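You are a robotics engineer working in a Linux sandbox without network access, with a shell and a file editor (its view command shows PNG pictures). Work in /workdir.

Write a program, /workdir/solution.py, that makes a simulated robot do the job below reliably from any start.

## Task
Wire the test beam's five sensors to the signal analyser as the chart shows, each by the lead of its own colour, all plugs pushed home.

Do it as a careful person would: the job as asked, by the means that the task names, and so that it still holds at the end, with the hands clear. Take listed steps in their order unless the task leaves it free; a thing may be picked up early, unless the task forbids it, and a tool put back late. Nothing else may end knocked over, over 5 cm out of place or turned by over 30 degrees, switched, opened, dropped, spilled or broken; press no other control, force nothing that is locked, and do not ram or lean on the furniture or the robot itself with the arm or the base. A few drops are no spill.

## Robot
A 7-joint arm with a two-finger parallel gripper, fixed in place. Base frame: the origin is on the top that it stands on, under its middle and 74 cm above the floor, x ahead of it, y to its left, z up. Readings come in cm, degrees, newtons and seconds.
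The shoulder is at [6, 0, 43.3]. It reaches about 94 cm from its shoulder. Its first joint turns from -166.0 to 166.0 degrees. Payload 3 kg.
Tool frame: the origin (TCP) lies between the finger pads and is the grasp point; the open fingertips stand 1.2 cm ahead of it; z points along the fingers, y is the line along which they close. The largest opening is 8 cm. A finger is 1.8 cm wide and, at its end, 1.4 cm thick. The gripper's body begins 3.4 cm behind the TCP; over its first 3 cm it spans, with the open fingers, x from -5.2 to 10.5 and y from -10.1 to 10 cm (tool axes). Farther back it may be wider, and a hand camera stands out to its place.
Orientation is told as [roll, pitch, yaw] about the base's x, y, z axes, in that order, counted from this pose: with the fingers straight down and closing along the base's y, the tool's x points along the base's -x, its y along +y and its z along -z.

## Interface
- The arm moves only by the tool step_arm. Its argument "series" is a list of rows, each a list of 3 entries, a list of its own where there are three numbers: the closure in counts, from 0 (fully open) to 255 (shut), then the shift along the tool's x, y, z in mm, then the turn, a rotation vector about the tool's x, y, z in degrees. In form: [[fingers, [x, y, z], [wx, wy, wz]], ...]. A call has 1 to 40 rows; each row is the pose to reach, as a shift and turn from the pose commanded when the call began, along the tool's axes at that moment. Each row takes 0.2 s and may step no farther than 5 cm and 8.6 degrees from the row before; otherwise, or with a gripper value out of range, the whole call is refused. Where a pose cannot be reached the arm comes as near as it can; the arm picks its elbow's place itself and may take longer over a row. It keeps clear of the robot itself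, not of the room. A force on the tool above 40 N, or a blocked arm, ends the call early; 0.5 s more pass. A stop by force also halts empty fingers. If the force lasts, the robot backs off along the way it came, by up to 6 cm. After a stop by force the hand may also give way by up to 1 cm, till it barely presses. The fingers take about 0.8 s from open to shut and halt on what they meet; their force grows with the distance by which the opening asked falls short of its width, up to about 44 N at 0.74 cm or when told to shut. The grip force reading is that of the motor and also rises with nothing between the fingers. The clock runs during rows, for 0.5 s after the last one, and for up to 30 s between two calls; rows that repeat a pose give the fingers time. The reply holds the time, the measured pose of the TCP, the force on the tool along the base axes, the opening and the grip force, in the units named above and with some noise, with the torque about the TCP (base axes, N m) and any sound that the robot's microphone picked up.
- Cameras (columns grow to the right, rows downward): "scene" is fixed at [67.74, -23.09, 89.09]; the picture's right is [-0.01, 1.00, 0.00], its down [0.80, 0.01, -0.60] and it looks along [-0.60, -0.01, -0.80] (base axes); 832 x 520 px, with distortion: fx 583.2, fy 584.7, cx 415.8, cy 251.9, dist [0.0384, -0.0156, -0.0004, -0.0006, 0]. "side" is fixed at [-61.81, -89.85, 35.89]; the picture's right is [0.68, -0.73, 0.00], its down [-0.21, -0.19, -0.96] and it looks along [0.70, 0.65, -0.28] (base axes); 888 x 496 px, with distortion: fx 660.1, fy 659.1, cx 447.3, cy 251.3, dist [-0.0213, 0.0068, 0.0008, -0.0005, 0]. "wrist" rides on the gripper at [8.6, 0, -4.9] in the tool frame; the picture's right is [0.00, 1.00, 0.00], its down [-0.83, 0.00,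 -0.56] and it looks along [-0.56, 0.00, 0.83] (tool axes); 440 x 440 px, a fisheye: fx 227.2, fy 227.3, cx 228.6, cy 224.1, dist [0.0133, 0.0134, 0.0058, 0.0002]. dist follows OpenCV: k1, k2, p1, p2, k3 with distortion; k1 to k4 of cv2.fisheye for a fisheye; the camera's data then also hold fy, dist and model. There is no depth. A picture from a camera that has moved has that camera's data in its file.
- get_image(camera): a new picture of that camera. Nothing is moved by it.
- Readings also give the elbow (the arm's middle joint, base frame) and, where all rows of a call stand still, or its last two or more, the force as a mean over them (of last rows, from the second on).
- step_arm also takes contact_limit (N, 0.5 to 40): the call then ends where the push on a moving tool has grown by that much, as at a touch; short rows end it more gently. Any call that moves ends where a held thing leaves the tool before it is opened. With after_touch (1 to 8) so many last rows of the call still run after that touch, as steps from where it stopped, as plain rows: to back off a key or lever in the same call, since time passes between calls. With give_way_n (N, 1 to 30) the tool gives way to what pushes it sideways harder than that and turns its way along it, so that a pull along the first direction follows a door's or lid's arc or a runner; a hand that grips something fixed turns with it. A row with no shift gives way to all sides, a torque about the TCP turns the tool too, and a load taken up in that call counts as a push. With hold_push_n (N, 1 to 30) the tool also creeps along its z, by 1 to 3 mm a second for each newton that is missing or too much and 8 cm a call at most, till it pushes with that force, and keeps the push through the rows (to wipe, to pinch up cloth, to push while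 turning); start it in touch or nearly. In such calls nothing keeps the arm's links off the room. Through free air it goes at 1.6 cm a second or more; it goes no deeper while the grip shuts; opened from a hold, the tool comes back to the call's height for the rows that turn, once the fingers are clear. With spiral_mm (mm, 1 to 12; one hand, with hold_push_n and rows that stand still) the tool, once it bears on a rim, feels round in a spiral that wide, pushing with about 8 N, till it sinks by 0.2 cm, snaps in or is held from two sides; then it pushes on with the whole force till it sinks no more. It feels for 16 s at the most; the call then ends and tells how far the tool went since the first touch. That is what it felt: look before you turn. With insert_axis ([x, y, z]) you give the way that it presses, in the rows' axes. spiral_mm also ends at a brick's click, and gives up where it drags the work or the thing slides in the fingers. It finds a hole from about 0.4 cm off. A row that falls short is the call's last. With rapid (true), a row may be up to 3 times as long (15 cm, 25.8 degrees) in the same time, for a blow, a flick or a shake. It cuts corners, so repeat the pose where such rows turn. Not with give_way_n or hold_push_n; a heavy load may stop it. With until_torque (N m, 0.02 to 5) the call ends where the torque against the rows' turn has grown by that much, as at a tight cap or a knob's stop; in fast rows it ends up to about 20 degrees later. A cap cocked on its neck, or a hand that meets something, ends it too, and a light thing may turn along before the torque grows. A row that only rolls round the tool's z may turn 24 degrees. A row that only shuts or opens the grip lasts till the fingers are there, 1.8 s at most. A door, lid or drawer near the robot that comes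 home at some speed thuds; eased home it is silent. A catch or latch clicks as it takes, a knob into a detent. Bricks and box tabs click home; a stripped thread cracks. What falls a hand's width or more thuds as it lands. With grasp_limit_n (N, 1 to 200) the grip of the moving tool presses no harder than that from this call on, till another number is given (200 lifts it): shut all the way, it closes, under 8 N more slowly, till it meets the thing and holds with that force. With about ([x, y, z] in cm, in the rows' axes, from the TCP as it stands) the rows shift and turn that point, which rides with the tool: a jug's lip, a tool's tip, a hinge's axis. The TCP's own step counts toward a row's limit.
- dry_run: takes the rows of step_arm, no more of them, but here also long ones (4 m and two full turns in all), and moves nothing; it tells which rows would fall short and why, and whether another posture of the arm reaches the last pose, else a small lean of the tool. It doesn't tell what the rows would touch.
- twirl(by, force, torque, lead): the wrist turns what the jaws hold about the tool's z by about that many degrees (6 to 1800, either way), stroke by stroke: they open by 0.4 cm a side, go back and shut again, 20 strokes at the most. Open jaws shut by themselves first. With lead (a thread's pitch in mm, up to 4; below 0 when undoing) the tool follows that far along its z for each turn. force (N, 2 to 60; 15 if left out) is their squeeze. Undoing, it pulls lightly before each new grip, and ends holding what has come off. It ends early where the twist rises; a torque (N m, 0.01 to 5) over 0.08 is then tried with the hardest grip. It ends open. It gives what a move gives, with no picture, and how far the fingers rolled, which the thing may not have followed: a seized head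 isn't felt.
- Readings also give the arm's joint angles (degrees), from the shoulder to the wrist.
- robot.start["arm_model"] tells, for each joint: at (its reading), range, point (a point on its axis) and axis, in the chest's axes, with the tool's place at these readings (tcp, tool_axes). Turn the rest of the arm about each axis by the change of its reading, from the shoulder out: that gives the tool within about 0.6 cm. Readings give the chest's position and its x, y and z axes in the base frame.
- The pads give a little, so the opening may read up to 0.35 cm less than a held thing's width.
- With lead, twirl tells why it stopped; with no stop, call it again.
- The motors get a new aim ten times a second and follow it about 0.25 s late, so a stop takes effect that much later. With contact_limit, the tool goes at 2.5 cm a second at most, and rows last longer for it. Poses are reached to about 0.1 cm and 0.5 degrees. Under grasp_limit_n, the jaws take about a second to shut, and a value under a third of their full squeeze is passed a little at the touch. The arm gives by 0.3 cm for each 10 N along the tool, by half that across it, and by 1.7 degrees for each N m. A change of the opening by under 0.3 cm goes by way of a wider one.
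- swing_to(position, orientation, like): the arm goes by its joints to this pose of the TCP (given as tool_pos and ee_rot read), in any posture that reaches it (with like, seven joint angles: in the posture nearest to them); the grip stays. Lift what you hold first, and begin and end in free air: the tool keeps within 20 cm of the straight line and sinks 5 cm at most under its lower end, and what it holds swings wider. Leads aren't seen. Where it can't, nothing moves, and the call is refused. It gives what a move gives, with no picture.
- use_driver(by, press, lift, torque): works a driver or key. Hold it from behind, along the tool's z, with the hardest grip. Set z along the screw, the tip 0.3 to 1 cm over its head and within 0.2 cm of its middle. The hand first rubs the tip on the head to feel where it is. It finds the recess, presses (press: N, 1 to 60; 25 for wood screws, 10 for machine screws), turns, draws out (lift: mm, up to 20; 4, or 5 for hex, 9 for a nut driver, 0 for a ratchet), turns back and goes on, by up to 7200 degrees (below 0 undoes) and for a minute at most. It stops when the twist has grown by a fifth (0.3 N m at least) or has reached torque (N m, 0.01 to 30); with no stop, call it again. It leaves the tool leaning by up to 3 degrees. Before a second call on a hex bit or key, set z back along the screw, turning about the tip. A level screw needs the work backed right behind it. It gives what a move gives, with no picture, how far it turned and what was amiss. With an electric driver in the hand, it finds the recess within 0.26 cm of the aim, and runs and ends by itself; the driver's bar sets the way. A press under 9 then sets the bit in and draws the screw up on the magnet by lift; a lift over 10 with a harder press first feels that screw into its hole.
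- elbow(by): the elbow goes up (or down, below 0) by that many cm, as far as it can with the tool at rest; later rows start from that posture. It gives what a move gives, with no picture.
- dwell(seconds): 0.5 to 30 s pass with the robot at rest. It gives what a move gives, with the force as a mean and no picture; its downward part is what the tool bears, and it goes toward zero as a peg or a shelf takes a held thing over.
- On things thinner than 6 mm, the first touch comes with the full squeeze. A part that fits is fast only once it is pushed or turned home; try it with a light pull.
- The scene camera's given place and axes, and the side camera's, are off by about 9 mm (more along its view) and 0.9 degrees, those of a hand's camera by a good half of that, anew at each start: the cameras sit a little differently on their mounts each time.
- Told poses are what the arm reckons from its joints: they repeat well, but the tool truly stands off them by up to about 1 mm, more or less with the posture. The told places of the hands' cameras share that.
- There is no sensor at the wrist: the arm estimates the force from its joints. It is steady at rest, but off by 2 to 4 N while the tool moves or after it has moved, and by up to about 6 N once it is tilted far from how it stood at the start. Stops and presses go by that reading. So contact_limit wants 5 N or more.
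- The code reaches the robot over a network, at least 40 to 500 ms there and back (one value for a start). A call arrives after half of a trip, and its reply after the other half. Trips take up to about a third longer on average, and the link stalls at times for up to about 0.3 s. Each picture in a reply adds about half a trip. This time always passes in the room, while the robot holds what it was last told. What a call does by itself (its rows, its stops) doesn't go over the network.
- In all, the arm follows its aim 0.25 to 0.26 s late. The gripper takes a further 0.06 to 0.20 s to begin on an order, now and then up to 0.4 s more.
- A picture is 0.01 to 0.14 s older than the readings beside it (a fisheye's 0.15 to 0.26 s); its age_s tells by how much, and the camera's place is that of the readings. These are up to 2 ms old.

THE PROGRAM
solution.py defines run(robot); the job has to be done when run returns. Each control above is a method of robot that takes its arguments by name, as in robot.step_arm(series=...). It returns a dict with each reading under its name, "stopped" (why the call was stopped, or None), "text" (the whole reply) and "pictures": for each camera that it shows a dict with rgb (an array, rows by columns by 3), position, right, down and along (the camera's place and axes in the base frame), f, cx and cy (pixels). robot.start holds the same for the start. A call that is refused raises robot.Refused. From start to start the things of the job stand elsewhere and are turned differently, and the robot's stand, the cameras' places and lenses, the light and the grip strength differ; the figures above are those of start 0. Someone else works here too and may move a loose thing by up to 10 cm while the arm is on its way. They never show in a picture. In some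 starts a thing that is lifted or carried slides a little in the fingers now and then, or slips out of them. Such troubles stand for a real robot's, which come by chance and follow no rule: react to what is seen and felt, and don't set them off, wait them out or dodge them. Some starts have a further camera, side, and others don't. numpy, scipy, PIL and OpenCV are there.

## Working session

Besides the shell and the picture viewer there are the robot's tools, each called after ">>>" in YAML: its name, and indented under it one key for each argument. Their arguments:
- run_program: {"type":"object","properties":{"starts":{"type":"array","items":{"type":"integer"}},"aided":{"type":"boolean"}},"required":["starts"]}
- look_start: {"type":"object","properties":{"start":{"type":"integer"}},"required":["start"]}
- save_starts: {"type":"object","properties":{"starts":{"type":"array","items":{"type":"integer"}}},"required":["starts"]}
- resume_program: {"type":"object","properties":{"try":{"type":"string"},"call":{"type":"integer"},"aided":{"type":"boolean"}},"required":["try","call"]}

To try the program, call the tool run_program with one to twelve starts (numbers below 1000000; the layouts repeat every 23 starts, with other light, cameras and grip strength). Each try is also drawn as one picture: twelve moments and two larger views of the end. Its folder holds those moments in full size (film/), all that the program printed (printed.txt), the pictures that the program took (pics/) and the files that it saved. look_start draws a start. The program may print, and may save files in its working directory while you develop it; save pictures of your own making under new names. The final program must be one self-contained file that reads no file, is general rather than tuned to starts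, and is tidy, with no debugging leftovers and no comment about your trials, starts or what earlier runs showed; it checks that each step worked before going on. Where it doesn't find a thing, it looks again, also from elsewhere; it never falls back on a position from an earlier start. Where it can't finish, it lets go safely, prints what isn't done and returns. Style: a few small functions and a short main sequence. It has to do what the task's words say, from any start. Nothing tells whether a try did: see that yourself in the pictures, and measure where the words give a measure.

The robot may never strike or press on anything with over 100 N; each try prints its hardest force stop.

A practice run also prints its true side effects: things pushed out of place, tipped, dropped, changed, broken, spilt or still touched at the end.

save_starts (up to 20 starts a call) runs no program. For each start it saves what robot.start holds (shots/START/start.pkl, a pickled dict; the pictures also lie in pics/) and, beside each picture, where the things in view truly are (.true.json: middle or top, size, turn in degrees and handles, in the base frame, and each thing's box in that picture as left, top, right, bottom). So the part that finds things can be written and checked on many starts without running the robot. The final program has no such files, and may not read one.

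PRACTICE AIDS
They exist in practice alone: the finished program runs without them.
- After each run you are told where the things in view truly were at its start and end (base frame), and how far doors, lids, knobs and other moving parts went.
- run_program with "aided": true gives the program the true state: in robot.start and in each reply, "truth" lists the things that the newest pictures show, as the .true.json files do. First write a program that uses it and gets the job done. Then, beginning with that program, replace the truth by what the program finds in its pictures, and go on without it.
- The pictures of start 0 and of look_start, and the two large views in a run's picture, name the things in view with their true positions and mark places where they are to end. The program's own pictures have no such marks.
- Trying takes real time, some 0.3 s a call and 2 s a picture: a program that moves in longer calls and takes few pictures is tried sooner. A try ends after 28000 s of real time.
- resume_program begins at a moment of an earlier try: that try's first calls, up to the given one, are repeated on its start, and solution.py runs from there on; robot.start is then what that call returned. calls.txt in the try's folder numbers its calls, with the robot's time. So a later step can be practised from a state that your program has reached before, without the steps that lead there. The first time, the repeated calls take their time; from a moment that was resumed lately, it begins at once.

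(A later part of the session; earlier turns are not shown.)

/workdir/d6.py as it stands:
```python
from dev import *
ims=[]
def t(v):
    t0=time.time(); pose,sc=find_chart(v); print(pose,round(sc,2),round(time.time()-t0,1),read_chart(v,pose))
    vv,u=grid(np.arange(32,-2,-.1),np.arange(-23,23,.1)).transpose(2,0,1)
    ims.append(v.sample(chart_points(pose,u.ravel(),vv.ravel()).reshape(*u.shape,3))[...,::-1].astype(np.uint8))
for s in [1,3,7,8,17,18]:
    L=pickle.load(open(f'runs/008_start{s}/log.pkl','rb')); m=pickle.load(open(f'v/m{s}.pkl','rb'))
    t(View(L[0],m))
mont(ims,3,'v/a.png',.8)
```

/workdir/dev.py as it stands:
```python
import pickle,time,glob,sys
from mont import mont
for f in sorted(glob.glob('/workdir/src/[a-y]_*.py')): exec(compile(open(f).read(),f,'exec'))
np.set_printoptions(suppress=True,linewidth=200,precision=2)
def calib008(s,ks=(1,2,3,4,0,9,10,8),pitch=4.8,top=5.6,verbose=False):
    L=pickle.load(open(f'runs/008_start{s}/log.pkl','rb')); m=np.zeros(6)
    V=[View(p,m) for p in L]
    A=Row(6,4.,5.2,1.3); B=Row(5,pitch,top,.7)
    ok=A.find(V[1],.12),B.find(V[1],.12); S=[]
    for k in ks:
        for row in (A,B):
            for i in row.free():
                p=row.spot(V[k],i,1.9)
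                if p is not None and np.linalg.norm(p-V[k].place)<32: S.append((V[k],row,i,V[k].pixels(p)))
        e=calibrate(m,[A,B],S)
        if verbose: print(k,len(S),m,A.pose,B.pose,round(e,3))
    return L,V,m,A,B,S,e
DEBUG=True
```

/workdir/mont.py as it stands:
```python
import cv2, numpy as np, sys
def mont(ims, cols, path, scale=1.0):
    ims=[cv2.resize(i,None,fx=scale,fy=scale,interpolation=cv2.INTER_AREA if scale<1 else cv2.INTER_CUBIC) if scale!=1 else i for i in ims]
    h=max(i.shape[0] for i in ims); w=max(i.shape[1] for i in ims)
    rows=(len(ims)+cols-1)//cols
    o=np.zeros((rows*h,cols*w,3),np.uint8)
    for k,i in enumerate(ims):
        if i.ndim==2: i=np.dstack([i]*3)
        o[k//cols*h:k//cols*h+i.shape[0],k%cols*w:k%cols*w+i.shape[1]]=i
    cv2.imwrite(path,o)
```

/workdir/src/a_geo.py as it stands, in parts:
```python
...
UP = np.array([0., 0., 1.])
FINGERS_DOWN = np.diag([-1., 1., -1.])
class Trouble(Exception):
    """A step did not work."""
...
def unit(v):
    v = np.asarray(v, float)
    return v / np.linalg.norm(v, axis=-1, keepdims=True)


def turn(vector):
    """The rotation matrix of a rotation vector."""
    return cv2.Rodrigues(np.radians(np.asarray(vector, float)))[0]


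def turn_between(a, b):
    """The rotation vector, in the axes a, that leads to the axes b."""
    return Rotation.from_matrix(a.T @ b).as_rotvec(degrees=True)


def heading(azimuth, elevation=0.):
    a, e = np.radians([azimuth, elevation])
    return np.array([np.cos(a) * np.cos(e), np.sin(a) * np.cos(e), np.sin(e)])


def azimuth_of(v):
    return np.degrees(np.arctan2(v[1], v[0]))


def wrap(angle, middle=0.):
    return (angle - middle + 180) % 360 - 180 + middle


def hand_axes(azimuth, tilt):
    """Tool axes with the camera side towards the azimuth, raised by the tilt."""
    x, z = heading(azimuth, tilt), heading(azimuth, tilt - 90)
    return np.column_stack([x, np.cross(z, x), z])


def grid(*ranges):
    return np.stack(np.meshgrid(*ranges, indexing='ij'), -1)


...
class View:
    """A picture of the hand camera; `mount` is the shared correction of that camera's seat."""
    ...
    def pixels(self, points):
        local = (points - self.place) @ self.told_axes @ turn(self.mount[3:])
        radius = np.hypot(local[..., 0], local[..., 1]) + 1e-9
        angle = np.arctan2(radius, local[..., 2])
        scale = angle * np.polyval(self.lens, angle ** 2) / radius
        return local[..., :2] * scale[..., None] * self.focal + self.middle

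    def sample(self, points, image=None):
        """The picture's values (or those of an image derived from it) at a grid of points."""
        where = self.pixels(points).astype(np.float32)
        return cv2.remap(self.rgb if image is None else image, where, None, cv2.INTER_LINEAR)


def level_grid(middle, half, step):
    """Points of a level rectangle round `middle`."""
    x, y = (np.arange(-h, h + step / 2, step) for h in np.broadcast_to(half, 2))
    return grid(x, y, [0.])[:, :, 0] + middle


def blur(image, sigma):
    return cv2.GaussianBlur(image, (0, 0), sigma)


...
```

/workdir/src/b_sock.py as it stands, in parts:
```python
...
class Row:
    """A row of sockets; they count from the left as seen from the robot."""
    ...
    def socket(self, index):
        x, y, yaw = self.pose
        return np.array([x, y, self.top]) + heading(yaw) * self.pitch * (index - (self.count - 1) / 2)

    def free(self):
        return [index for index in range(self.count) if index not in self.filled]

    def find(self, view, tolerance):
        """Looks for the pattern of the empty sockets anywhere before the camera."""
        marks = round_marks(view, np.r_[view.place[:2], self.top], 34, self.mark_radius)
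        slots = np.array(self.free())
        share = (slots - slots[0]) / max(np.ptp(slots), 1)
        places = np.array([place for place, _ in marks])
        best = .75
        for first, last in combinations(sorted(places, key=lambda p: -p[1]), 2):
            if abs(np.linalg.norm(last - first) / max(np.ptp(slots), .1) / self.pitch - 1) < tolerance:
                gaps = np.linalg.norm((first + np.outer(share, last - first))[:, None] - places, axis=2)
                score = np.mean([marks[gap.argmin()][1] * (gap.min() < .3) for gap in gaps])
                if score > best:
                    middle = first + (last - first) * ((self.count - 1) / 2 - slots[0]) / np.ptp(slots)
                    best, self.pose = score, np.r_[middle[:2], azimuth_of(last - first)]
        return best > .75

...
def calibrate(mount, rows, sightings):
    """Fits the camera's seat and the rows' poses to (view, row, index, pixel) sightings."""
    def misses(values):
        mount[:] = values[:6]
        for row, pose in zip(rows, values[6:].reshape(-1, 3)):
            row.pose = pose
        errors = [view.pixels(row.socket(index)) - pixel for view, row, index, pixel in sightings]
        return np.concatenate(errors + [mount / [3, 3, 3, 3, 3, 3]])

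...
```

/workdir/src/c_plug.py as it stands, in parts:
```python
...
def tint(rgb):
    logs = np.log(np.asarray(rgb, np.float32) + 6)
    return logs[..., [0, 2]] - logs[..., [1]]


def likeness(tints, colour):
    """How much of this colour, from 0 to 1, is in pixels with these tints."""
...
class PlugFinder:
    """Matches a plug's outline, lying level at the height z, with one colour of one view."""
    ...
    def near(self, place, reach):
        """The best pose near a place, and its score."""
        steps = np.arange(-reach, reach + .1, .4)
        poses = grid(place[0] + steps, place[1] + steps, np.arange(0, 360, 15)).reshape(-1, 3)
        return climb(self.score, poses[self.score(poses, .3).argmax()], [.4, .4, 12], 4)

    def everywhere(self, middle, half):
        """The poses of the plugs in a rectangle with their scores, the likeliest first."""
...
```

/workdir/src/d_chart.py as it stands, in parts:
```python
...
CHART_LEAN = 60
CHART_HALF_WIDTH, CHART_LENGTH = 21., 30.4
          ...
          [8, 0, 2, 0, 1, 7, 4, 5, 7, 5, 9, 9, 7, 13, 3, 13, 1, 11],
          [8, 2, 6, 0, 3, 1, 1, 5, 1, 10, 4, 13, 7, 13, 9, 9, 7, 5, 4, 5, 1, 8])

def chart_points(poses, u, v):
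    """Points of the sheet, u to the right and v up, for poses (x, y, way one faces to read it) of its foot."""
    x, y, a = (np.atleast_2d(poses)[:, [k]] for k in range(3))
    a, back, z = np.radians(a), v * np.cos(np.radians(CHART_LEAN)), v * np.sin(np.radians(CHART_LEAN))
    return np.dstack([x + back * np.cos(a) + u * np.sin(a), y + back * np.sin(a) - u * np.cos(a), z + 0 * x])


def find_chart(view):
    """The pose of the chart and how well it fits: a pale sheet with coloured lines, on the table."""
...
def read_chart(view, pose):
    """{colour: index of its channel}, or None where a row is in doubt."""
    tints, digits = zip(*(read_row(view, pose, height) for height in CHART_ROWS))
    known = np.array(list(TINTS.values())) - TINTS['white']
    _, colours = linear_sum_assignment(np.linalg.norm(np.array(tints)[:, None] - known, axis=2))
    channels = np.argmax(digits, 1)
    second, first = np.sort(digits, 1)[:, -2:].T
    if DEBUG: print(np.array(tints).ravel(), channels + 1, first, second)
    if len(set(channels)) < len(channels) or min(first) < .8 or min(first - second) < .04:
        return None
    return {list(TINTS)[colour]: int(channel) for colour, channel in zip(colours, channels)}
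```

View /workdir/v/a.png

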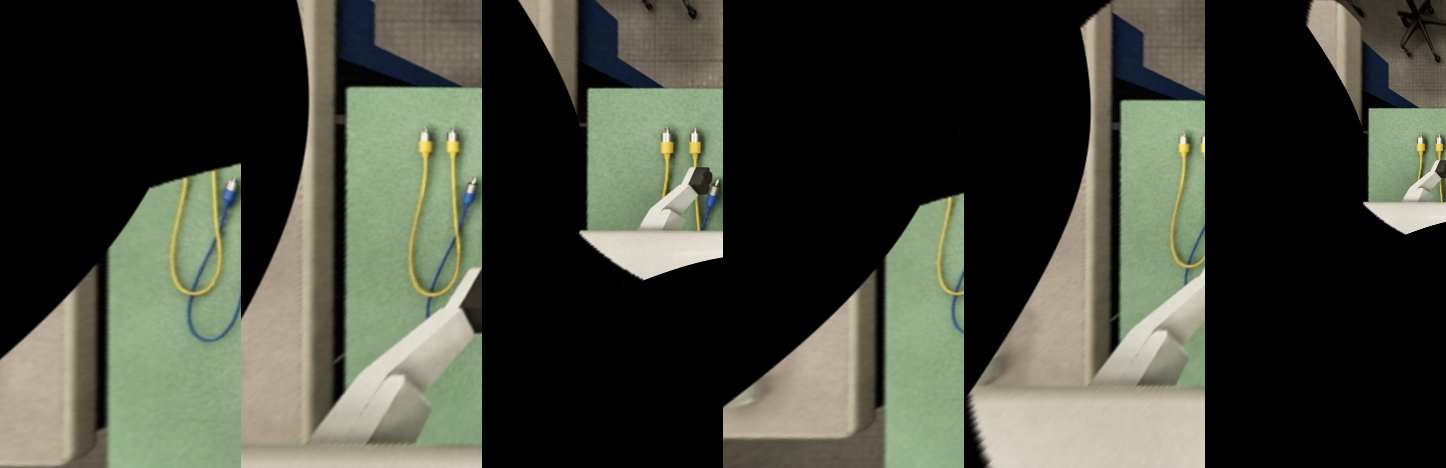

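```bash
cd /workdir/src && python - <<'E'
s=open('a_geo.py').read()
a=s.index('def hand_axes'); b=s.index('def grid(')
s=s[:a]+'''def hand_pose(place, azimuth, tilt, roll=0.):
    """The hand's camera side faces the azimuth and is raised by the tilt; it rolls about that heading."""
    return np.r_[place, azimuth, tilt, roll].astype(float)


def hand_axes(pose):
    azimuth, tilt, roll = pose[3:]
    x, z = heading(azimuth, tilt), heading(azimuth, tilt - 90)
    return turn(heading(azimuth) * roll) @ np.column_stack([x, np.cross(z, x), z])


def shifted(pose, by):
    return pose + np.r_[by, 0, 0, 0]


'''+s[b:]
open('a_geo.py','w').write(s)
s=open('d_chart.py').read()
s=s.replace("[8, 2, 6, 0, 3, 1, 1, 5, 1, 10, 4, 13, 7, 13, 9, 9, 7, 5, 4, 5, 1, 8]","[8, 2, 6, 0, 4, 0, 2, 2, 1, 6, 1, 9, 2, 12, 5, 13, 8, 12, 8, 7, 5, 5, 1, 8]")
s=s.replace("min(first - second) < .04","min(first - second) < .02")
s=s.replace("    if DEBUG: print(np.array(tints).ravel(), channels + 1, first, second)\n","    log('chart', pose, channels + 1, first, second)\n")
open('d_chart.py','w').write(s)
E
cat > e_arm.py <<'E'


# ---------------------------------------------------------------- the arm

class Arm:
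    def __init__(self, robot):
        self.robot, self.reply, self.closure = robot, robot.start, 0
        self.mount = np.zeros(6)
        model, chest = robot.start['arm_model'], np.array(robot.start['chest position'])
        self.rest, self.limits = np.array(model['at']), np.array(model['range'])
        self.pivots, self.spins = np.array(model['point']) + chest, unit(model['axis'])
        self.rest_place, self.rest_axes = np.array(model['tcp']) + chest, np.array(model['tool_axes']).T

    @property
    def place(self):
        return np.array(self.reply['tool_pos'], float)

    @property
    def axes(self):
        return Rotation.from_euler('xyz', self.reply['ee_rot'], degrees=True).as_matrix() @ FINGERS_DOWN

    @property
    def pose(self):
        x, y, z = self.axes.T
        tilt = np.degrees(np.arctan2(x[2], -z[2]))
        return hand_pose(self.place, azimuth_of(y) + 90, tilt, -np.degrees(np.arcsin(y[2])))

    @property
    def width(self):
        return self.reply['width']

    def chain(self, joints):
        """The tool's place and axes, and each joint's pivot and axis, at these joint angles."""
        axes, origin, pivots, spins = np.eye(3), np.zeros(3), [], []
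        for pivot, spin, angle in zip(self.pivots, self.spins, joints - self.rest):
            pivots.append(axes @ pivot + origin)
            spins.append(axes @ spin)
            axes = axes @ turn(spin * angle)
            origin = pivots[-1] - axes @ pivot
        return axes @ self.rest_place + origin, axes @ self.rest_axes, np.array(pivots), np.array(spins)

    def posture(self, pose):
        """Elbow-up joint angles for a pose, or None."""
        bearing, goal = azimuth_of(pose), hand_axes(pose)
        low, high = self.limits[:, 0] + 6, self.limits[:, 1] - 6
        joints = np.clip([bearing, 10, 0, 150, 0, 35, 180 + bearing - unwound(pose)[3]], low, high)
        for _ in range(80):
            place, axes, pivots, spins = self.chain(joints)
            error = np.r_[pose[:3] - place, 30 * np.radians(axes @ turn_between(axes, goal))]
            if np.linalg.norm(error) < .05:
                return joints
            jacobian = np.vstack([np.cross(spins, place - pivots).T, 30 * spins.T])
            for _ in range(3):
                step = np.degrees(jacobian.T @ np.linalg.solve(jacobian @ jacobian.T + np.eye(6), error))
                jacobian[:, (joints <= low) & (step < 0) | (joints >= high) & (step > 0)] = 0
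            joints = np.clip(joints + step * min(1, 15 / np.abs(step).max()), low, high)
        return None

    def swing(self, pose):
        """Goes to a pose by the joints, in stages that keep the hand near the straight way."""
        start, goal = unwound(self.pose, self.reply['joint angles']), unwound(pose)
        stages = int(np.ceil(max(np.linalg.norm(goal[:3] - start[:3]) / 25, abs(goal[3] - start[3]) / 95, .01)))
        for stage in np.linspace(start, goal, stages + 1)[1:]:
            joints = self.posture(stage)
            if joints is None:
                raise Trouble('a pose is out of reach')
            angles = Rotation.from_matrix(hand_axes(stage) @ FINGERS_DOWN).as_euler('xyz', degrees=True)
            self.reply = self.robot.swing_to(position=stage[:3].tolist(), orientation=angles.tolist(),
                                             like=joints.tolist())
            if self.reply['stopped']:
                raise Trouble(self.reply['stopped'])

    def glide(self, pose, step=2., rests=1, **limits):
        """Goes straight to a nearby pose, `step` a row; tells whether it was stopped on the way."""
        shift, twist = (pose[:3] - self.place) @ self.axes, turn_between(self.axes, hand_axes(pose))
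        count = int(np.clip(np.ceil(max(np.linalg.norm(shift) / step, np.linalg.norm(twist) / 6)), 1, 40 - rests))
        shares = np.minimum(np.arange(1, count + rests + 1) / count, 1)
        rows = [[self.closure, (10 * share * shift).tolist(), (share * twist).tolist()] for share in shares]
        self.reply = self.robot.step_arm(series=rows, **limits)
        return bool(self.reply['stopped'])

    def move(self, pose, step=2., rests=1):
        if self.glide(pose, step, rests):
            raise Trouble(self.reply['stopped'])

    def stand(self, rows, **limits):
        self.reply = self.robot.step_arm(series=[[self.closure, [0, 0, 0], [0, 0, 0]]] * rows, **limits)

    def set_fingers(self, width):
        self.closure = int(np.clip(round(255 * (1 - width / 8)), 0, 255))
        self.stand(3)

    def look(self):
        self.reply = self.robot.dwell(seconds=.5)
        return View(self.robot.get_image(camera='wrist')['pictures']['wrist'], self.mount)


def unwound(pose, joints=None):
    """The pose with its azimuth counted through the range of the last joint."""
    middle = azimuth_of(pose) + (225 if joints is None else 180 - joints[6])
    return np.r_[pose[:3], wrap(pose[3], middle), pose[4:]]
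E
cat > f_room.py <<'E'


# ---------------------------------------------------------------- room for the hand

def hand_points():
    """Points on the hand's skin, in the tool frame: body, cable box, camera and flange."""
    body = [(x, y, z) for y in np.linspace(-10.2, 10.2, 13) for half, z in ((2, -3.4), (2.3, -6), (2.6, -9))
            for x in (-half, 0, half)]
    box = list(product((-5.2, -4), (-1.5, 0, 1.5), (-4.2, -6, -7.8)))
    camera = [(x, y, z) for y in (-1.2, 1.2) for x, z in ((9.4, -4.6), (10.6, -6.3), (7.4, -5.9), (8.6, -7.7), (5, -8))]
    flange = [4.5 * heading(angle) + z * UP for angle in range(0, 360, 30) for z in range(-26, -9, 4)]
    fingers = [(x, side * y, z) for x in (-1, 1) for side in (-1, 1) for y, z in ((3.9, -2.5), (3.2, -.6))]
    return np.array(body + box + camera + flange + fingers, float)


HAND = hand_points()


def box(middle, half, yaw=0., lean=0.):
    return np.array(middle, float), np.array(half, float), turn([0, 0, yaw]) @ turn([0, -lean, 0])


def distance(points, boxes):
    """How far each point is from the nearest box; below 0 inside one."""
    gaps = np.array([np.abs((points - middle) @ axes) - half for middle, half, axes in boxes])
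    return (np.linalg.norm(np.maximum(gaps, 0), axis=2) + np.minimum(gaps.max(2), 0)).min(0)


OWN_STAND = [box([-1.75, 3.4, 8.5], [16.75, 17.1, 1.5]), box([0, 0, 3.5], [9.5, 9.5, 3.5]), box([2, 0, 25], [11, 9, 15])]


def chart_box(pose):
    behind = heading(pose[2], CHART_LEAN - 90)
    middle = chart_points(pose, np.zeros(1), np.array([CHART_LENGTH / 2])).ravel() + 8 * behind
    return box(middle, [CHART_LENGTH / 2, CHART_HALF_WIDTH, 8], pose[2], CHART_LEAN)


def row_boxes(row, half_length, half_width, offset=0.):
    """The thing that carries a row of sockets, and the plugs in them."""
    x, y, yaw = row.pose
    middle = np.array([x, y, row.top / 2]) + offset * heading(yaw)
    plugs = [box(row.socket(index) + 2 * UP, [.7, .7, 2], yaw) for index in row.filled]
    return [box(middle, [half_length, half_width, row.top / 2], yaw)] + plugs


def hand_clearance(pose, boxes):
    """The hand's least distance from the boxes; less than that where its body would touch the table."""
    points = pose[:3] + HAND @ hand_axes(pose).T
    return min(distance(points, boxes).min(), 10 * (points[:, 2].min() - .3))


def wrist_clearance(arm, pose, boxes):
    joints = arm.posture(pose)
    if joints is None:
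        return -np.inf
    _, _, pivots, spins = arm.chain(joints)
    wrist, forearm, side = pivots[5], spins[4], spins[5]
    points = [wrist + k * side for k in (-3, 2, 7)] + [wrist + 6 * side - k * forearm for k in (6, 12, 18)]
    return distance(np.array(points), boxes).min() - 5.3
E
cd /workdir && sed -i 's/^DEBUG=True/log=print/' dev.py && python d6.py | cut -c1-150 && cat > d8.py <<'E'
from dev import *
class R: start=pickle.load(open('shots/0/start.pkl','rb'))
arm=Arm(R); print(arm.pose, arm.posture(arm.pose))
A=Row(6,4.,5.2,1.3); B=Row(5,4.8,5.6,.7); A.pose=np.array([23,-26,-90.]); B.pose=np.array([22.5,3.3,-90])
for ch in ([37,-15,0],[37,-4,0],[37,-10,20],[37,-10,-20],[38,-16,-15]):
  print(ch)
  for row,i in ((A,5),(A,3),(A,0),(B,4),(B,2),(B,0)):
    out=[]
    for az in (-30,-15,0,15,30):
        p=hand_pose(row.socket(i)+2.24*UP+.82*heading(az),az,-45)
        bx=[chart_box(np.array(ch,float))]
        out.append(f"{hand_clearance(p,bx):.1f}/{hand_clearance(p,OWN_STAND+row_boxes(A,12.5,6)+row_boxes(B,15,2.5,-2.7)):.1f}/{wrist_clearance(arm,p,bx):.1f}")
    print('  ',row.socket(i)[1].round(),out,arm.posture(hand_pose(p[:3],0,-45)))
for p in ([26,-20,30,185,-15],[27,-28,30,195,-20],[30,-10,28,170,0],[14,-42,24,180,20],[8,-34,15,270,10],[8,-34,15,360,0],[18,-20,17,355,-45],[18,0,17,360,-45],[19,12,17,360,-45]): print(p,arm.posture(np.r_[p,0.]))
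E
python d8.py
```

```text
chart [37.03 -3.75  1.25] [6 3 1 5 4] [0.42 0.91 0.89 0.87 0.89] [0.4  0.72 0.64 0.86 0.73]
[37.03 -3.75  1.25] 0.66 0.9 None
chart [ 36.78 -15.31  10.75] [2 3 1 6 4] [0.89 0.91 0.88 0.87 0.88] [0.73 0.74 0.65 0.86 0.75]
[ 36.78 -15.31  10.75] 0.81 0.5 None
chart [ 37.91 -11.81   1.  ] [2 3 1 6 4] [0.92 0.91 0.89 0.9  0.89] [0.75 0.75 0.64 0.86 0.7 ]
[ 37.91 -11.81   1.  ] 0.79 0.5 {'red': 1, 'yellow': 2, 'green': 0, 'blue': 5, 'white': 3}
chart [37.25 -7.69 11.25] [6 5 1 6 4] [0.77 0.49 0.88 0.88 0.89] [0.7  0.43 0.63 0.86 0.74]
[37.25 -7.69 11.25] 0.67 0.6 None
chart [ 37.31 -19.62   1.5 ] [2 3 1 6 4] [0.9  0.9  0.86 0.89 0.91] [0.71 0.72 0.65 0.85 0.71]
[ 37.31 -19.62   1.5 ] 0.86 0.9 {'red': 1, 'yellow': 2, 'green': 0, 'blue': 5, 'white': 3}
chart [36.44 -6.25  2.75] [6 3 1 6 4] [0.65 0.89 0.88 0.9  0.91] [0.62 0.7  0.65 0.87 0.7 ]
[36.44 -6.25  2.75] 0.67 0.6 None
[-19.64 -51.32  30.75 180.     0.    -0.  ] [-114.16   13.14   -2.45  120.88    0.79   45.99 -117.1 ]
[37, -15, 0]
   -36.0 ['6.8/2.0/8.8', '4.0/2.0/9.2', '3.3/2.0/1.6', '3.4/2.0/4.5', '4.2/2.0/8.3'] [ 14.85  67.41 -53.05 130.45  33.82  49.17 113.  ]
   -28.0 ['4.2/2.0/9.6', '3.4/2.0/10.1', '3.3/2.0/1.6', '3.4/2.0/4.5', '4.2/2.0/8.3'] [ 29.48  67.18 -53.2  139.29  43.29  51.86 113.  ]
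   -16.0 ['4.2/2.0/10.6', '3.4/2.0/11.2', '3.3/2.0/12.6', '3.4/2.0/4.5', '4.2/2.0/8.3'] [ -24.21   29.4    -5.32  151.75  -26.99   42.86 -182.63]
   -6.0 ['4.9/2.1/11.4', '4.0/2.0/12.2', '3.9/2.0/13.6', '4.0/2.0/13.1', '4.9/2.0/12.9'] [ -10.18   27.03   -2.44  158.42  -12.49   39.47 -179.88]
   3.0 ['4.9/2.0/11.2', '4.0/2.0/12.2', '3.9/2.0/13.6', '4.0/2.0/13.1', '5.5/2.0/13.2'] [   6.68   26.9     1.46  159.04    8.23   39.03 -180.28]
   13.0 ['5.1/2.0/13.5', '5.2/2.0/14.5', '6.9/2.0/13.9', '8.9/2.0/14.0', '8.0/2.0/15.1'] [  20.78   27.96    5.49  154.5    24.27   41.79 -178.05]
[37, -4, 0]
   -36.0 ['9.5/2.0/11.3', '9.0/2.0/10.1', '9.4/2.0/1.6', '6.6/2.0/4.5', '6.4/2.0/8.3'] [ 14.85  67.41 -53.05 130.45  33.82  49.17 113.  ]
   -28.0 ['6.9/2.0/9.7', '6.2/2.0/10.1', '3.7/2.0/1.6', '3.5/2.0/4.5', '4.2/2.0/8.3'] [ 29.48  67.18 -53.2  139.29  43.29  51.86 113.  ]
   -16.0 ['4.2/2.0/10.6', '3.4/2.0/11.2', '3.3/2.0/12.6', '3.4/2.0/4.5', '4.2/2.0/8.3'] [ -24.21   29.4    -5.32  151.75  -26.99   42.86 -182.63]
   -6.0 ['4.9/2.1/11.4', '4.0/2.0/12.2', '3.9/2.0/13.6', '4.0/2.0/13.1', '4.9/2.0/12.9'] [ -10.18   27.03   -2.44  158.42  -12.49   39.47 -179.88]
   3.0 ['4.9/2.0/11.2', '4.0/2.0/12.1', '3.9/2.0/13.6', '4.0/2.0/13.1', '4.9/2.0/13.2'] [   6.68   26.9     1.46  159.04    8.23   39.03 -180.28]
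   13.0 ['4.9/2.0/11.4', '4.0/2.0/12.5', '3.9/2.0/13.5', '4.0/2.0/13.0', '5.0/2.0/13.2'] [  20.78   27.96    5.49  154.5    24.27   41.79 -178.05]
[37, -10, 20]
   -36.0 ['13.3/2.0/15.8', '12.8/2.0/15.1', '10.8/2.0/5.9', '10.2/2.0/7.8', '10.3/2.0/9.9'] [ 14.85  67.41 -53.05 130.45  33.82  49.17 113.  ]
   -28.0 ['10.9/2.0/14.3', '9.3/2.0/13.8', '8.2/2.0/3.9', '7.8/2.0/5.4', '7.9/2.0/8.0'] [ 29.48  67.18 -53.2  139.29  43.29  51.86 113.  ]
   -16.0 ['7.4/2.0/11.8', '5.7/2.0/11.4', '4.6/2.0/12.0', '4.3/2.0/1.9', '4.3/2.0/4.5'] [ -24.21   29.4    -5.32  151.75  -26.99   42.86 -182.63]
   -6.0 ['5.1/2.1/9.7', '3.4/2.0/9.6', '2.4/2.0/10.2', '2.0/2.0/11.5', '2.0/2.0/11.1'] [ -10.18   27.03   -2.44  158.42  -12.49   39.47 -179.88]
   3.0 ['2.3/2.0/6.6', '0.6/2.0/6.6', '-0.5/2.0/7.3', '-0.8/2.0/8.8', '-0.8/2.0/8.4'] [   6.68   26.9     1.46  159.04    8.23   39.03 -180.28]
   13.0 ['-0.5/2.0/4.5', '-1.0/2.0/5.9', '-1.7/2.0/6.8', '-0.2/2.0/6.3', '2.0/2.0/6.3'] [  20.78   27.96    5.49  154.5    24.27   41.79 -178.05]
[37, -10, -20]
   -36.0 ['0.4/2.0/1.9', '2.1/2.0/3.2', '-1.4/2.0/-2.7', '-1.5/2.0/1.3', '-0.8/2.0/5.8'] [ 14.85  67.41 -53.05 130.45  33.82  49.17 113.  ]
   -28.0 ['0.5/2.0/4.8', '-1.6/2.0/6.3', '-2.5/2.0/-0.4', '-1.4/2.0/3.6', '0.4/2.0/8.2'] [ 29.48  67.18 -53.2  139.29  43.29  51.86 113.  ]
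   -16.0 ['0.7/2.0/9.2', '0.7/2.0/10.5', '1.1/2.0/10.3', '2.2/2.0/7.2', '3.8/2.0/11.7'] [ -24.21   29.4    -5.32  151.75  -26.99   42.86 -182.63]
   -6.0 ['4.2/2.1/12.8', '4.2/2.0/13.8', '4.5/2.0/13.5', '5.6/2.0/13.7', '7.3/2.0/14.3'] [ -10.18   27.03   -2.44  158.42  -12.49   39.47 -179.88]
   3.0 ['7.1/2.0/15.5', '7.0/2.0/16.7', '7.4/2.0/16.4', '8.5/2.0/16.6', '10.1/2.0/17.4'] [   6.68   26.9     1.46  159.04    8.23   39.03 -180.28]
   13.0 ['9.9/2.0/18.6', '9.9/2.0/19.4', '10.2/2.0/19.1', '11.5/2.0/19.3', '13.0/2.0/20.2'] [  20.78   27.96    5.49  154.5    24.27   41.79 -178.05]
[38, -16, -15]
   -36.0 ['3.9/2.0/5.7', '0.6/2.0/6.9', '-0.1/2.0/0.5', '0.2/2.0/4.2', '1.7/2.0/8.6'] [ 14.85  67.41 -53.05 130.45  33.82  49.17 113.  ]
   -28.0 ['1.1/2.0/8.2', '1.0/2.0/9.5', '1.1/2.0/2.3', '2.0/2.0/6.0', '3.5/2.0/10.4'] [ 29.48  67.18 -53.2  139.29  43.29  51.86 113.  ]
   -16.0 ['3.8/2.0/11.7', '3.7/2.0/13.0', '3.8/2.0/13.2', '4.7/2.0/8.7', '6.2/2.0/13.1'] [ -24.21   29.4    -5.32  151.75  -26.99   42.86 -182.63]
   -6.0 ['6.6/2.1/14.7', '6.5/2.0/16.1', '6.6/2.0/15.8', '7.4/2.0/15.8', '9.0/2.0/16.2'] [ -10.18   27.03   -2.44  158.42  -12.49   39.47 -179.88]
   3.0 ['8.7/2.0/16.7', '8.6/2.0/18.2', '8.7/2.0/18.0', '9.6/2.0/18.0', '11.3/2.0/18.6'] [   6.68   26.9     1.46  159.04    8.23   39.03 -180.28]
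   13.0 ['10.9/2.0/20.1', '10.9/2.0/20.4', '12.0/2.0/20.0', '14.4/2.0/20.5', '14.0/2.0/21.7'] [  20.78   27.96    5.49  154.5    24.27   41.79 -178.05]
[26, -20, 30, 185, -15] None
[27, -28, 30, 195, -20] [-51.09 -23.47  -7.36 166.4   29.48  34.47 -97.12]
[30, -10, 28, 170, 0] None
[14, -42, 24, 180, 20] [-67.4    3.36  -7.22 146.32 -30.2   39.91 -49.65]
[8, -34, 15, 270, 10] [ -69.07   13.44  -24.65  168.    -30.68  -11.9  -151.98]
[8, -34, 15, 360, 0] [-84.97   9.44  -1.13 165.02   1.85   5.54  92.08]
[18, -20, 17, 355, -45] [ -40.22    7.22   -2.88  160.77  -31.94   54.67 -189.41]
[18, 0, 17, 360, -45] [-109.16   65.06   74.82  168.    -62.63   90.48 -131.38]
[19, 12, 17, 360, -45] [  24.31    3.01    3.19  167.81   23.9    53.21 -174.55]
```

```bash
cd /workdir/src && python - <<'E'
s=open('e_arm.py').read()
s=s.replace("low, high = self.limits[:, 0] + 6, self.limits[:, 1] - 6","low, high = (self.limits + np.outer([2, 2, 2, 2, 2, 2, 10], [1, -1])).T")
s=s.replace("(225 if joints is None","(250 if joints is None")
open('e_arm.py','w').write(s)
s=open('b_sock.py').read()
s=s.replace('''        x, y, yaw = self.pose
        return np.array([x, y, self.top]) + heading(yaw) * self.pitch * (index - (self.count - 1) / 2)''','''        return self.pose[:3] + heading(self.pose[3]) * self.pitch * (index - (self.count - 1) / 2)''')
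s=s.replace("np.r_[middle[:2], azimuth_of(last - first)]","np.r_[middle, azimuth_of(last - first)]")
s=s.replace("values[6:].reshape(-1, 3)","values[6:].reshape(-1, 4)")
s=s.replace("np.concatenate(errors + [mount / [3, 3, 3, 3, 3, 3]])","np.concatenate(errors + [mount / 3, [3 * (row.pose[2] - row.top) for row in rows]])")
open('b_sock.py','w').write(s)
s=open('f_room.py').read()
s=s.replace('''    x, y, yaw = row.pose
''','''    x, y, _, yaw = row.pose
''')
open('f_room.py','w').write(s)
E
cat > g_bench.py <<'E'


# ---------------------------------------------------------------- what is on the bench

CHART_VIEWS = [hand_pose([28, -26, 30], 195, -15), hand_pose([30, -14, 29], 180, 5), hand_pose([28, -34, 32], 180, -10)]
ROW_VIEWS = [hand_pose([26, -12, 20], 175, 35), hand_pose([26, -24, 22], 175, 30), hand_pose([28, 0, 22], 180, 35)]
TABLE_VIEWS = [hand_pose([14, -41, 22], 180, 20), hand_pose([12, -28, 18], 150, 25), hand_pose([16, -56, 18], 180, 20)]


class Bench:
    """The chart, the two rows of sockets and the table, as the hand camera shows them."""

    def __init__(self, arm):
        self.arm = arm
        self.analyser, self.beam = Row(6, 4., 5.2, 1.3), Row(5, 4.8, 5.6, .7)
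        self.rows = [self.analyser, self.beam]
        self.chart = self.channels = self.sensors = self.table_tint = None
        self.sightings = []

    def view_from(self, pose):
        self.arm.swing(pose)
        return self.arm.look()

    def boxes(self):
        return (OWN_STAND + [chart_box(self.chart)]
                + row_boxes(self.analyser, 12.5, 6) + row_boxes(self.beam, 15, 3, -2.7))

    def note_sockets(self, view, within=1.9):
        for row in self.rows:
            for index in row.free():
                place = row.spot(view, index, within)
                if place is not None and np.linalg.norm(place - view.place) < 32:
                    self.sightings.append((view, row, index, view.pixels(place)))
        return calibrate(self.arm.mount, self.rows, self.sightings)

    def find_rows(self):
        for pose in ROW_VIEWS:
            view = self.view_from(pose)
            for row in self.rows:
                if row.pose is None:
                    row.find(view, .12)
            if all(row.pose is not None for row in self.rows):
                return self.note_sockets(view)
        raise Trouble('the sockets were not found')

    def read_sensors(self, view):
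        tops = [view.sample(level_grid(self.beam.socket(index), .65, 1.3)) for index in range(self.beam.count)]
        tints = np.array([np.median(tint(top), (0, 1)) for top in tops])
        known = np.array(list(TINTS.values())) - TINTS['white']
        _, colours = linear_sum_assignment(np.linalg.norm(tints[:, None] - known, axis=2))
        self.sensors = {list(TINTS)[colour]: index for index, colour in enumerate(colours)}

    def read_chart(self):
        for pose in CHART_VIEWS:
            view = self.view_from(pose)
            self.chart, fit = find_chart(view)
            self.channels = read_chart(view, self.chart) if fit > .5 else None
            if self.channels:
                return self.note_sockets(view)
        raise Trouble('the chart could not be read')

    def survey(self):
        """Finds the sockets, reads the chart and calibrates the camera on the sockets from several sides."""
        self.find_rows()
        analyser, beam = (row.pose[:3] * [1, 1, 0] for row in self.rows)
        view = self.view_from(hand_pose(beam + [4.5, 2, 15], 195, 40))
        self.note_sockets(view)
        self.read_sensors(view)
        self.note_sockets(self.view_from(hand_pose(analyser + [1, -2, 17], 140, 35)))
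        self.read_chart()
        self.note_sockets(self.view_from(hand_pose(analyser + [-11, -7, 17], 90, 15)))
        misfit = self.note_sockets(self.view_from(hand_pose(analyser + [-7, -10, 20], 290, -30)))
        log('survey', self.arm.mount, self.analyser.pose, self.beam.pose, self.chart, self.channels, self.sensors, misfit)
        if misfit > 1:
            raise Trouble('the views of the sockets do not agree')
        view = self.view_from(TABLE_VIEWS[0])
        self.table_tint = np.median(tint(view.sample(level_grid([3, -45, 0], (12, 22), .5))), (0, 1))
        return view

    def loose_plugs(self, view, colour):
        found = PlugFinder(view, colour, self.table_tint).everywhere([6, -44], (20, 36))
        log('plugs', colour, [np.r_[pose, score] for pose, score in found])
        return [pose for pose, score in found if score > .72 and view.pixels(np.r_[pose[:2], 0])[1] < 300]

    def clutter(self, view, points, but=None):
        """How much of anything but the bare table, and the lead `but`, the view shows at a grid of points."""
        tints = tint(view.sample(points, blur(view.rgb, .7))) - self.table_tint
        return np.max([likeness(tints, colour) for colour in TINTS if colour != but], axis=0)
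E
cat > h_job.py <<'E'


# ---------------------------------------------------------------- picking a plug up

TILT = 45
OPENING = 2.1
GRIP_POINT = -.65
FINGERTIPS = np.array(list(product((-.9, .9), (-OPENING / 2 - 1.2, OPENING / 2 + 1.2), [1.2])))
SAFE_HEIGHT = 18


def grasp_pose(plug, yaw=0, tilt=TILT, roll=0):
    """The hand round the body of a plug (x, y, azimuth) that lies on the table, fingertips on the table."""
    pose = hand_pose(np.r_[plug[:2], 0] + GRIP_POINT * heading(plug[2]), plug[2] + yaw, tilt, roll)
    axes = hand_axes(pose)
    height = .04 - (FINGERTIPS @ axes.T)[:, 2].min()
    sideways = (height - PLUG_RADIUS) * np.tan(np.radians(roll)) * heading(pose[3] - 90)
    return shifted(pose, height * UP + sideways - .21 * tilt / TILT * heading(pose[3]))


def over(grasp):
    return shifted(grasp, 5.5 * UP - 3.5 * grasp[4] / TILT * heading(grasp[3]))


def grasp_room(grasp, boxes):
    return min(hand_clearance(pose, boxes) for pose in (grasp, shifted(grasp, 2 * UP), over(grasp)))


def choose_grasp(bench, plug):
    """(cost, (yaw, tilt, roll)): a slanted grasp, fit for plugging in, or else any that can move the plug."""
    slanted = [(abs(yaw) / 10, (yaw, TILT, 0)) for yaw in (0, 10, -10, 20, -20)]
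    others = [(5 + abs(roll) / 6 + abs(tilt) / 20 + abs(yaw) / 10 + flip / 180, (yaw + flip, tilt, roll))
              for flip, yaw, tilt, roll in product((0, 180), (0, 20, -20), (0, 20, -20, 35), (0, 10, -10, 20, -20))]
    boxes = bench.boxes()
    for cost, style in slanted + sorted(others):
        grasp = grasp_pose(plug, *style)
        if grasp_room(grasp, boxes) > .8 and wrist_clearance(bench.arm, grasp, boxes) > 0:
            return cost, style
    return np.inf, None


def finger_room(bench, view, grasp):
    """The sideways shift of a grasp that keeps the fingertips off other things, and how much is still under them."""
    ahead, side = heading(grasp[3]), heading(grasp[3] - 90)
    along, across = grid(np.arange(-.8, 1.25, .1), np.arange(-3, 3.01, .05)).transpose(2, 0, 1)
    points = grasp[:3] * [1, 1, 0] + .5 * UP + along[..., None] * ahead + across[..., None] * side
    clutter = bench.clutter(view, points).mean(0) * (abs(across[0]) > .95)
    shifts = np.arange(-.3, .31, .05)
    under = np.array([clutter[abs(abs(across[0] - shift) - OPENING / 2 - .75) < .8].mean() for shift in shifts])
    best = np.argmin(under + .1 * abs(shifts))
    return shifts[best] * side, under[best]


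def choose_plug(bench, colour, view=None):
    """The loose plug of this colour that is best to take, and the view that showed it."""
    for pose in TABLE_VIEWS:
        view = view or bench.view_from(pose)
        options = []
        for plug in bench.loose_plugs(view, colour):
            cost, style = choose_grasp(bench, plug)
            if style:
                cost += 10 * finger_room(bench, view, grasp_pose(plug, *style))[1] + .05 * plug[0]
                options.append((cost, style, plug))
        log('options', options)
        if options:
            return min(options, key=lambda option: option[0])[1:] + (view,)
        view = None
    raise Trouble(f'no {colour} plug lies within reach')


def close_on(bench, colour, plug, style):
    """Takes a close look at the plug and grips it; gives its pose and the height at which the fingers landed."""
    arm = bench.arm
    arm.set_fingers(OPENING)
    arm.swing(np.r_[over(grasp_pose(plug, *style))[:2], SAFE_HEIGHT, grasp_pose(plug, *style)[3:]])
    view = bench.view_from(over(grasp_pose(plug, *style)))
    plug, score = PlugFinder(view, colour, bench.table_tint).near(plug, 1.2)
    grasp = grasp_pose(plug, *style)
    shift, under = finger_room(bench, view, grasp)
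    log('close', plug, score, shift, under)
    if score < .72 or abs(wrap(grasp[3] - arm.pose[3])) > 30 or grasp_room(grasp, bench.boxes()) < .4:
        raise Trouble(f'the {colour} plug is not where it was')
    grasp = shifted(grasp, shift)
    arm.move(shifted(grasp, 1.6 * UP), rests=3)
    arm.glide(shifted(grasp, -.2 * UP), .12, contact_limit=7)
    height = arm.place[2] - grasp[2]
    arm.glide(shifted(arm.pose, .05 * UP))
    arm.set_fingers(0)
    log('gripped', height, arm.width)
    if not 1 < arm.width < 1.5:
        raise Trouble(f'the fingers did not close on the {colour} plug')
    return plug, height


def clear_spot(bench, view, colour, plug, style):
    """A pose near the plug where it would lie free, with room for a slanted grasp."""
    points = level_grid([3, -44, .4], (18, 30), .25)
    crowded = blur(maximum_filter(bench.clutter(view, points, colour), 3), 8)
    tail = plug[:2] - 8 * heading(plug[2])[:2]
    options = []
    for (i, j), yaw in product(product(range(24, 120, 6), range(16, 225, 6)), (0, 25, -25, 50, -50)):
        way = points[i, j, :2] - tail
        cost = (np.linalg.norm(points[i, j, :2] - plug[:2]) + 100 * crowded[i, j] + abs(yaw) / 10
                + max(0, 8 - np.linalg.norm(way)))
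        options.append((cost, *points[i, j, :2], azimuth_of(way) + yaw))
    boxes = bench.boxes()
    anchors = [row.socket(index) for row in bench.rows for index in row.filled if row.filled[index] == colour]
    for _, *spot in sorted(options):
        if (all(np.linalg.norm(anchor[:2] - spot[:2]) < 33 for anchor in anchors)
                and grasp_room(grasp_pose(spot), boxes) > 2 and grasp_room(grasp_pose(spot, *style), boxes) > 1):
            return np.array(spot)
    raise Trouble('there is no free place on the table')


def lay_down(arm, grasp):
    arm.swing(over(grasp))
    arm.move(shifted(grasp, 1.2 * UP))
    arm.glide(grasp, .12, contact_limit=7)
    arm.set_fingers(OPENING + .3)
    arm.move(over(grasp))


def pick_up(bench, colour, view=None):
    """Ends with a plug of this colour in a slanted grasp; moves it to a free place first where needed."""
    arm = bench.arm
    for _ in range(4):
        style, plug, view = choose_plug(bench, colour, view)
        plug, height = close_on(bench, colour, plug, style)
        arm.move(over(grasp_pose(plug, *style)))
        if style[1] == TILT and height < .2:
            return PLUG_RADIUS - grasp_pose(plug)[2] - height - .05
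        spot = clear_spot(bench, view, colour, plug, style)
        log('spot', spot)
        lay_down(arm, shifted(grasp_pose(spot, *style), max(height, 0) * UP))
        rise(arm)
        view = None
    raise Trouble(f'the {colour} plug could not be gripped well')


def rise(arm):
    pose = arm.pose
    if pose[2] < SAFE_HEIGHT - 2:
        arm.swing(np.r_[pose[:2], SAFE_HEIGHT, pose[3:5], 0])


# ---------------------------------------------------------------- plugging it in

PIN_AHEAD = 2.3 - GRIP_POINT + .21
PIN_DEPTH = .95
TURNING_PLACE = np.array([10., -37., SAFE_HEIGHT])


def plugging_pose(socket, azimuth, drop):
    """The hand with the tip of the pin on a socket; the plug's axis is `drop` from the TCP."""
    return hand_pose(socket + PIN_AHEAD * UP - drop * heading(azimuth), azimuth, TILT - 90)


def plugging_azimuth(bench, row, index):
    """The way the hand faces at a socket: square to the row, unless the chart or other plugs are in the way."""
    def merit(yaw):
        pose = shifted(plugging_pose(row.socket(index), row.pose[3] + 90 + yaw, -.85), -PIN_DEPTH * UP)
        boxes = bench.boxes()
        return min(hand_clearance(pose, boxes), wrist_clearance(bench.arm, pose, boxes), 1.5) - abs(yaw) / 100

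    yaw = max(range(-35, 36, 5), key=merit)
    log('azimuth', yaw, merit(yaw))
    if merit(yaw) < 0:
        raise Trouble('there is no room for the hand at a socket')
    return row.pose[3] + 90 + yaw


def carry(bench, row, index, azimuth):
    """Turns the hand round in the open, the lead hanging below it, and comes to the row from the robot's side."""
    arm = bench.arm
    arm.swing(hand_pose(TURNING_PLACE, arm.pose[3], min(arm.pose[4], 20)))
    arm.swing(hand_pose(TURNING_PLACE + [3, 0, 0], 295, -15))
    socket = row.socket(index)
    if socket[1] > -20:
        arm.swing(hand_pose([19.5, -20, SAFE_HEIGHT], -20, TILT - 90))
    arm.swing(hand_pose([max(socket[0] - 3, 20.5), socket[1], SAFE_HEIGHT], azimuth, TILT - 90))


def come_back(arm):
    pose = arm.pose
    if pose[0] > 16 and pose[4] < -30:
        arm.swing(np.r_[max(pose[0] - 3, 21), pose[1], SAFE_HEIGHT + 2, pose[3:]])
        if pose[1] > -20:
            arm.swing(hand_pose([21, -22, SAFE_HEIGHT + 2], -20, TILT - 90))
        arm.swing(hand_pose(TURNING_PLACE + [4, 0, 3], 290, -20))


def push_home(arm, touch):
    """Pushes the pin down from the pose `touch`; feels round for the hole where it lands on the rim."""
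    arm.move(shifted(touch, .8 * UP), rests=3)
    arm.move(shifted(touch, .6 * UP), rests=3)
    arm.glide(shifted(touch, -(PIN_DEPTH + .7) * UP), .12, contact_limit=17)
    log('pushed', arm.place - touch[:3], arm.reply['force'], 'snap' in arm.reply['text'])
    if 'snap' not in arm.reply['text']:
        arm.glide(shifted(arm.pose, .2 * UP))
        arm.stand(2, hold_push_n=16, spiral_mm=5, insert_axis=(-UP @ arm.axes).tolist())
        log('spiral', arm.place - touch[:3], arm.reply['text'])
    return 'snap' in arm.reply['text']


def plug_in(bench, row, index, drop):
    arm = bench.arm
    azimuth = plugging_azimuth(bench, row, index)
    carry(bench, row, index, azimuth)
    view = bench.view_from(shifted(plugging_pose(row.socket(index), azimuth, drop), 8.5 * UP - 1.5 * heading(azimuth)))
    socket = row.spot(view, index, 1.)
    log('socket', row.socket(index), None if socket is None else socket - row.socket(index))
    socket = row.socket(index) if socket is None else socket
    for ahead in (0, .6, -.6):
        if push_home(arm, plugging_pose(socket + ahead * heading(azimuth), azimuth, drop)):
            arm.set_fingers(OPENING + .5)
            arm.move(shifted(arm.pose, 4.5 * UP + 2.8 * heading(azimuth)))
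            arm.move(shifted(arm.pose, 4 * UP))
            return
        arm.move(shifted(arm.pose, 1.8 * UP))
    arm.move(shifted(arm.pose, 8 * UP))
    raise Trouble('the pin did not find the socket')


def recover(bench):
    """Brings the hand back over the table and lays down what it holds."""
    arm = bench.arm
    arm.glide(shifted(arm.pose, 3 * UP))
    come_back(arm)
    if arm.closure == 255 and arm.width > .2:
        lay_down(arm, grasp_pose([2, -38, 200]))
    arm.set_fingers(OPENING)
    rise(arm)


def run(robot):
    arm = Arm(robot)
    bench = Bench(arm)
    view = bench.survey()
    for colour in ORDER:
        for row, index in ((bench.analyser, bench.channels[colour]), (bench.beam, bench.sensors[colour])):
            for _ in range(3):
                try:
                    log('===', colour, index)
                    drop = pick_up(bench, colour, view)
                    arm.look()
                    plug_in(bench, row, index, drop)
                    row.filled[index] = colour
                    arm.look()
                    come_back(arm)
                    break
                except (Trouble, robot.Refused) as trouble:
                    log('TROUBLE', trouble)
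                    recover(bench)
                finally:
                    view = None
    bench.view_from(TABLE_VIEWS[0])
    bench.view_from(hand_pose([26, -12, 24], 175, 35))


ORDER = ['white', 'green', 'red', 'yellow', 'blue']
E
cat > z_dev.py <<'E'


import pickle, time, traceback
np.set_printoptions(suppress=True, linewidth=250, precision=2, legacy='1.25')
_f = open('log.txt', 'w'); _T = time.time(); _S = {'t': 0, 'pics': [], 'n': 0, 'tag': ''}
def log(*a):
    a = [round(float(x), 2) if isinstance(x, (float, np.floating)) else x for x in a]
    print(f"[{_S['t']:.0f} c{_S['n']} p{len(_S['pics'])}]", *a, file=_f, flush=True)
    if a[0] == '===': _S['tag'] = f'{a[1]} {a[2]}'
class _Robot:
    def __init__(s, r): s.r = r; s.start = r.start; s.Refused = r.Refused; s.last = r.start; s.calls = open('moves.txt', 'w')
    def __getattr__(s, name):
        def call(**kw):
            _S['n'] += 1
            r = getattr(s.r, name)(**kw)
            _S['t'] = r.get('t', _S['t'])
            if name == 'get_image':
                p = dict(r['pictures'][kw['camera']]); p.update(cam=kw['camera'], truth=r.get('truth'), tag=f"{len(_S['pics'])} {_S['tag']}", width=s.last['width'], tool=(s.last['tool_pos'], s.last['ee_rot']), t=_S['t'])
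                _S['pics'].append(p)
            else:
                s.last = r
                extra = [l for l in r['text'].split('\n') if 'heard' in l]
                print(_S['n'], name, {k: v for k, v in kw.items() if k not in ('series', 'like', 'orientation', 'position')} or '', r['t'], r['tool_pos'], r['ee_rot'], r['force'], r['width'], [round(q) for q in r['joint angles']], r['stopped'] or '', extra or '', file=s.calls, flush=True)
                if r['stopped'] and 'contact_limit' not in kw or extra and 'snap' not in extra[0]: log('NOTE', name, r['stopped'], extra)
            return r
        return call
_run = run
def run(robot):
    try: _run(_Robot(robot))
    except Exception: log('CRASH', traceback.format_exc())
    finally:
        pickle.dump(_S['pics'], open('log.pkl', 'wb')); log('real', time.time() - _T)
E
cd /workdir && cat > mk.sh <<'E'
cat src/[a-z]_*.py > solution.py && python -c "import ast;ast.parse(open('solution.py').read())" && wc -l solution.py
E
sh mk.sh && cat > d8.py <<'E'
from dev import *
class R: start=pickle.load(open('shots/0/start.pkl','rb'))
arm=Arm(R); b=Bench(arm)
b.analyser.pose=np.array([23,-26,5.2,-90.]); b.beam.pose=np.array([22.5,3.3,5.6,-90]); b.chart=np.array([37,-15,0.])
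for p in CHART_VIEWS+ROW_VIEWS+TABLE_VIEWS+[hand_pose(TURNING_PLACE,a,20) for a in (90,180,270)]+[hand_pose(TURNING_PLACE+[3,0,0],295,-15),hand_pose([19.5,-20,18],-20,-45)]+[hand_pose([20.5,y,18],0,-45) for y in (-41,-36,-28,-20,-6,0,13)]+[hand_pose([23.8,y,7.4],0,-45) for y in (-41,-36,-28)]:
    q=arm.posture(p); print(p,None if q is None else q.round(),round(hand_clearance(p,b.boxes()),1))
for pl in ([8.9,-20.3,90],[5,-20,90],[-8.8,-17,90],[-4,-19,180],[12,-25,0],[-3,-62,180],[13,-16,180]):
    t=time.time(); print(pl,choose_grasp(b,np.array(pl)),round(time.time()-t,2))
print(grasp_pose(np.array([0,0,90])),grasp_pose(np.array([0,0,90]),0,0,20))
for r in b.rows:
    for i in r.free(): plugging_azimuth(b,r,i)
E
python d8.py
```

```text
921 solution.py
[ 28. -26.  30. 195. -15.   0.] [-48. -26.  -6. 168.  21.  33. -86.] 11.4
[ 30. -14.  29. 180.   5.   0.] [ -5. -37. -30. 172. -27.  49. -10.] 8.0
[ 28. -34.  32. 180. -10.   0.] [-55. -16.  -4. 156.  13.  36. -69.] 18.4
[ 26. -12.  20. 175.  35.   0.] [-21.  -3.  -4. 163. -14.  54.  -8.] 8.2
[ 26. -24.  22. 175.  30.   0.] [-38.  -1.  -5. 155. -23.  53. -19.] 14.7
[ 28.   0.  22. 180.  35.   0.] [  0.  -8.   0. 165.   0.  59.   0.] 9.9
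[ 14. -41.  22. 180.  20.   0.] [-67.   5.  -8. 148. -32.  37. -47.] 17.1
[ 12. -28.  18. 150.  25.   0.] [-65.   1.  -8. 163. -27.  39. -18.] 10.7
[ 16. -56.  18. 180.  20.   0.] [-68.  29.  -9. 118. -24.  40. -56.] 17.0
[ 10. -37.  18.  90.  20.   0.] [-82.  10.  -3. 147.   4.  42.   3.] 13.6
[ 10. -37.  18. 180.  20.   0.] [-69.   7. -12. 155. -42.  28. -41.] 14.3
[ 10. -37.  18. 270.  20.   0.] [ -49.   13.  -37.  169.  -16.  -20. -158.] 13.6
[ 13. -37.  18. 295. -15.   0.] [ -74.    9.   -4.  150.   -5.   35. -189.] 13.1
[ 19.5 -20.   18.  -20.  -45.    0. ] [ -41.    8.   -4.  156.  -20.   59. -188.] 9.4
[ 20.5 -41.   18.    0.  -45.    0. ] [ -83.   25.   26.  130.  -52.   69. -199.] 9.6
[ 20.5 -36.   18.    0.  -45.    0. ] [ -66.   19.   11.  138.  -45.   63. -199.] 9.5
[ 20.5 -28.   18.    0.  -45.    0. ] [ -45.   12.   -3.  150.  -37.   58. -196.] 9.5
[ 20.5 -20.   18.    0.  -45.    0. ] [ -37.    6.   -2.  159.  -31.   57. -191.] 8.5
[ 20.5  -6.   18.    0.  -45.    0. ] [ -12.   -0.   -2.  169.  -12.   56. -183.] 6.8
[ 20.5   0.   18.    0.  -45.    0. ] [   0.   -1.    0.  170.    0.   56. -180.] 6.8
[ 20.5  13.   18.    0.  -45.    0. ] [  24.    2.    3.  165.   23.   56. -173.] 7.2
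[ 23.8 -41.    7.4   0.  -45.    0. ] [ -52.   41.   -3.  122.  -42.   56. -199.] 1.9
[ 23.8 -36.    7.4   0.  -45.    0. ] [ -44.   38.   -7.  129.  -38.   52. -197.] 1.9
[ 23.8 -28.    7.4   0.  -45.    0. ] [ -38.   33.   -7.  139.  -36.   48. -190.] 1.9
[8.9, -20.3, 90] (10.333333333333334, (180, -20, 20)) 0.08
[5, -20, 90] (0.0, (0, 45, 0)) 0.0
[-8.8, -17, 90] (0.0, (0, 45, 0)) 0.0
[-4, -19, 180] (inf, None) 0.08
[12, -25, 0] (1.0, (10, 45, 0)) 0.01
[-3, -62, 180] (0.0, (0, 45, 0)) 0.0
[13, -16, 180] (inf, None) 0.08
[-0.   -0.86  1.52 90.   45.    0.  ] [ 0.45 -0.65  1.94 90.    0.   20.  ]
azimuth 0 1.5
azimuth 0 1.5
azimuth 0 1.5
azimuth 0 1.5
azimuth 0 1.5
azimuth 0 1.5
azimuth 0 1.5
azimuth 0 1.5
azimuth 0 1.5
azimuth 0 1.5
azimuth 0 1.5
```

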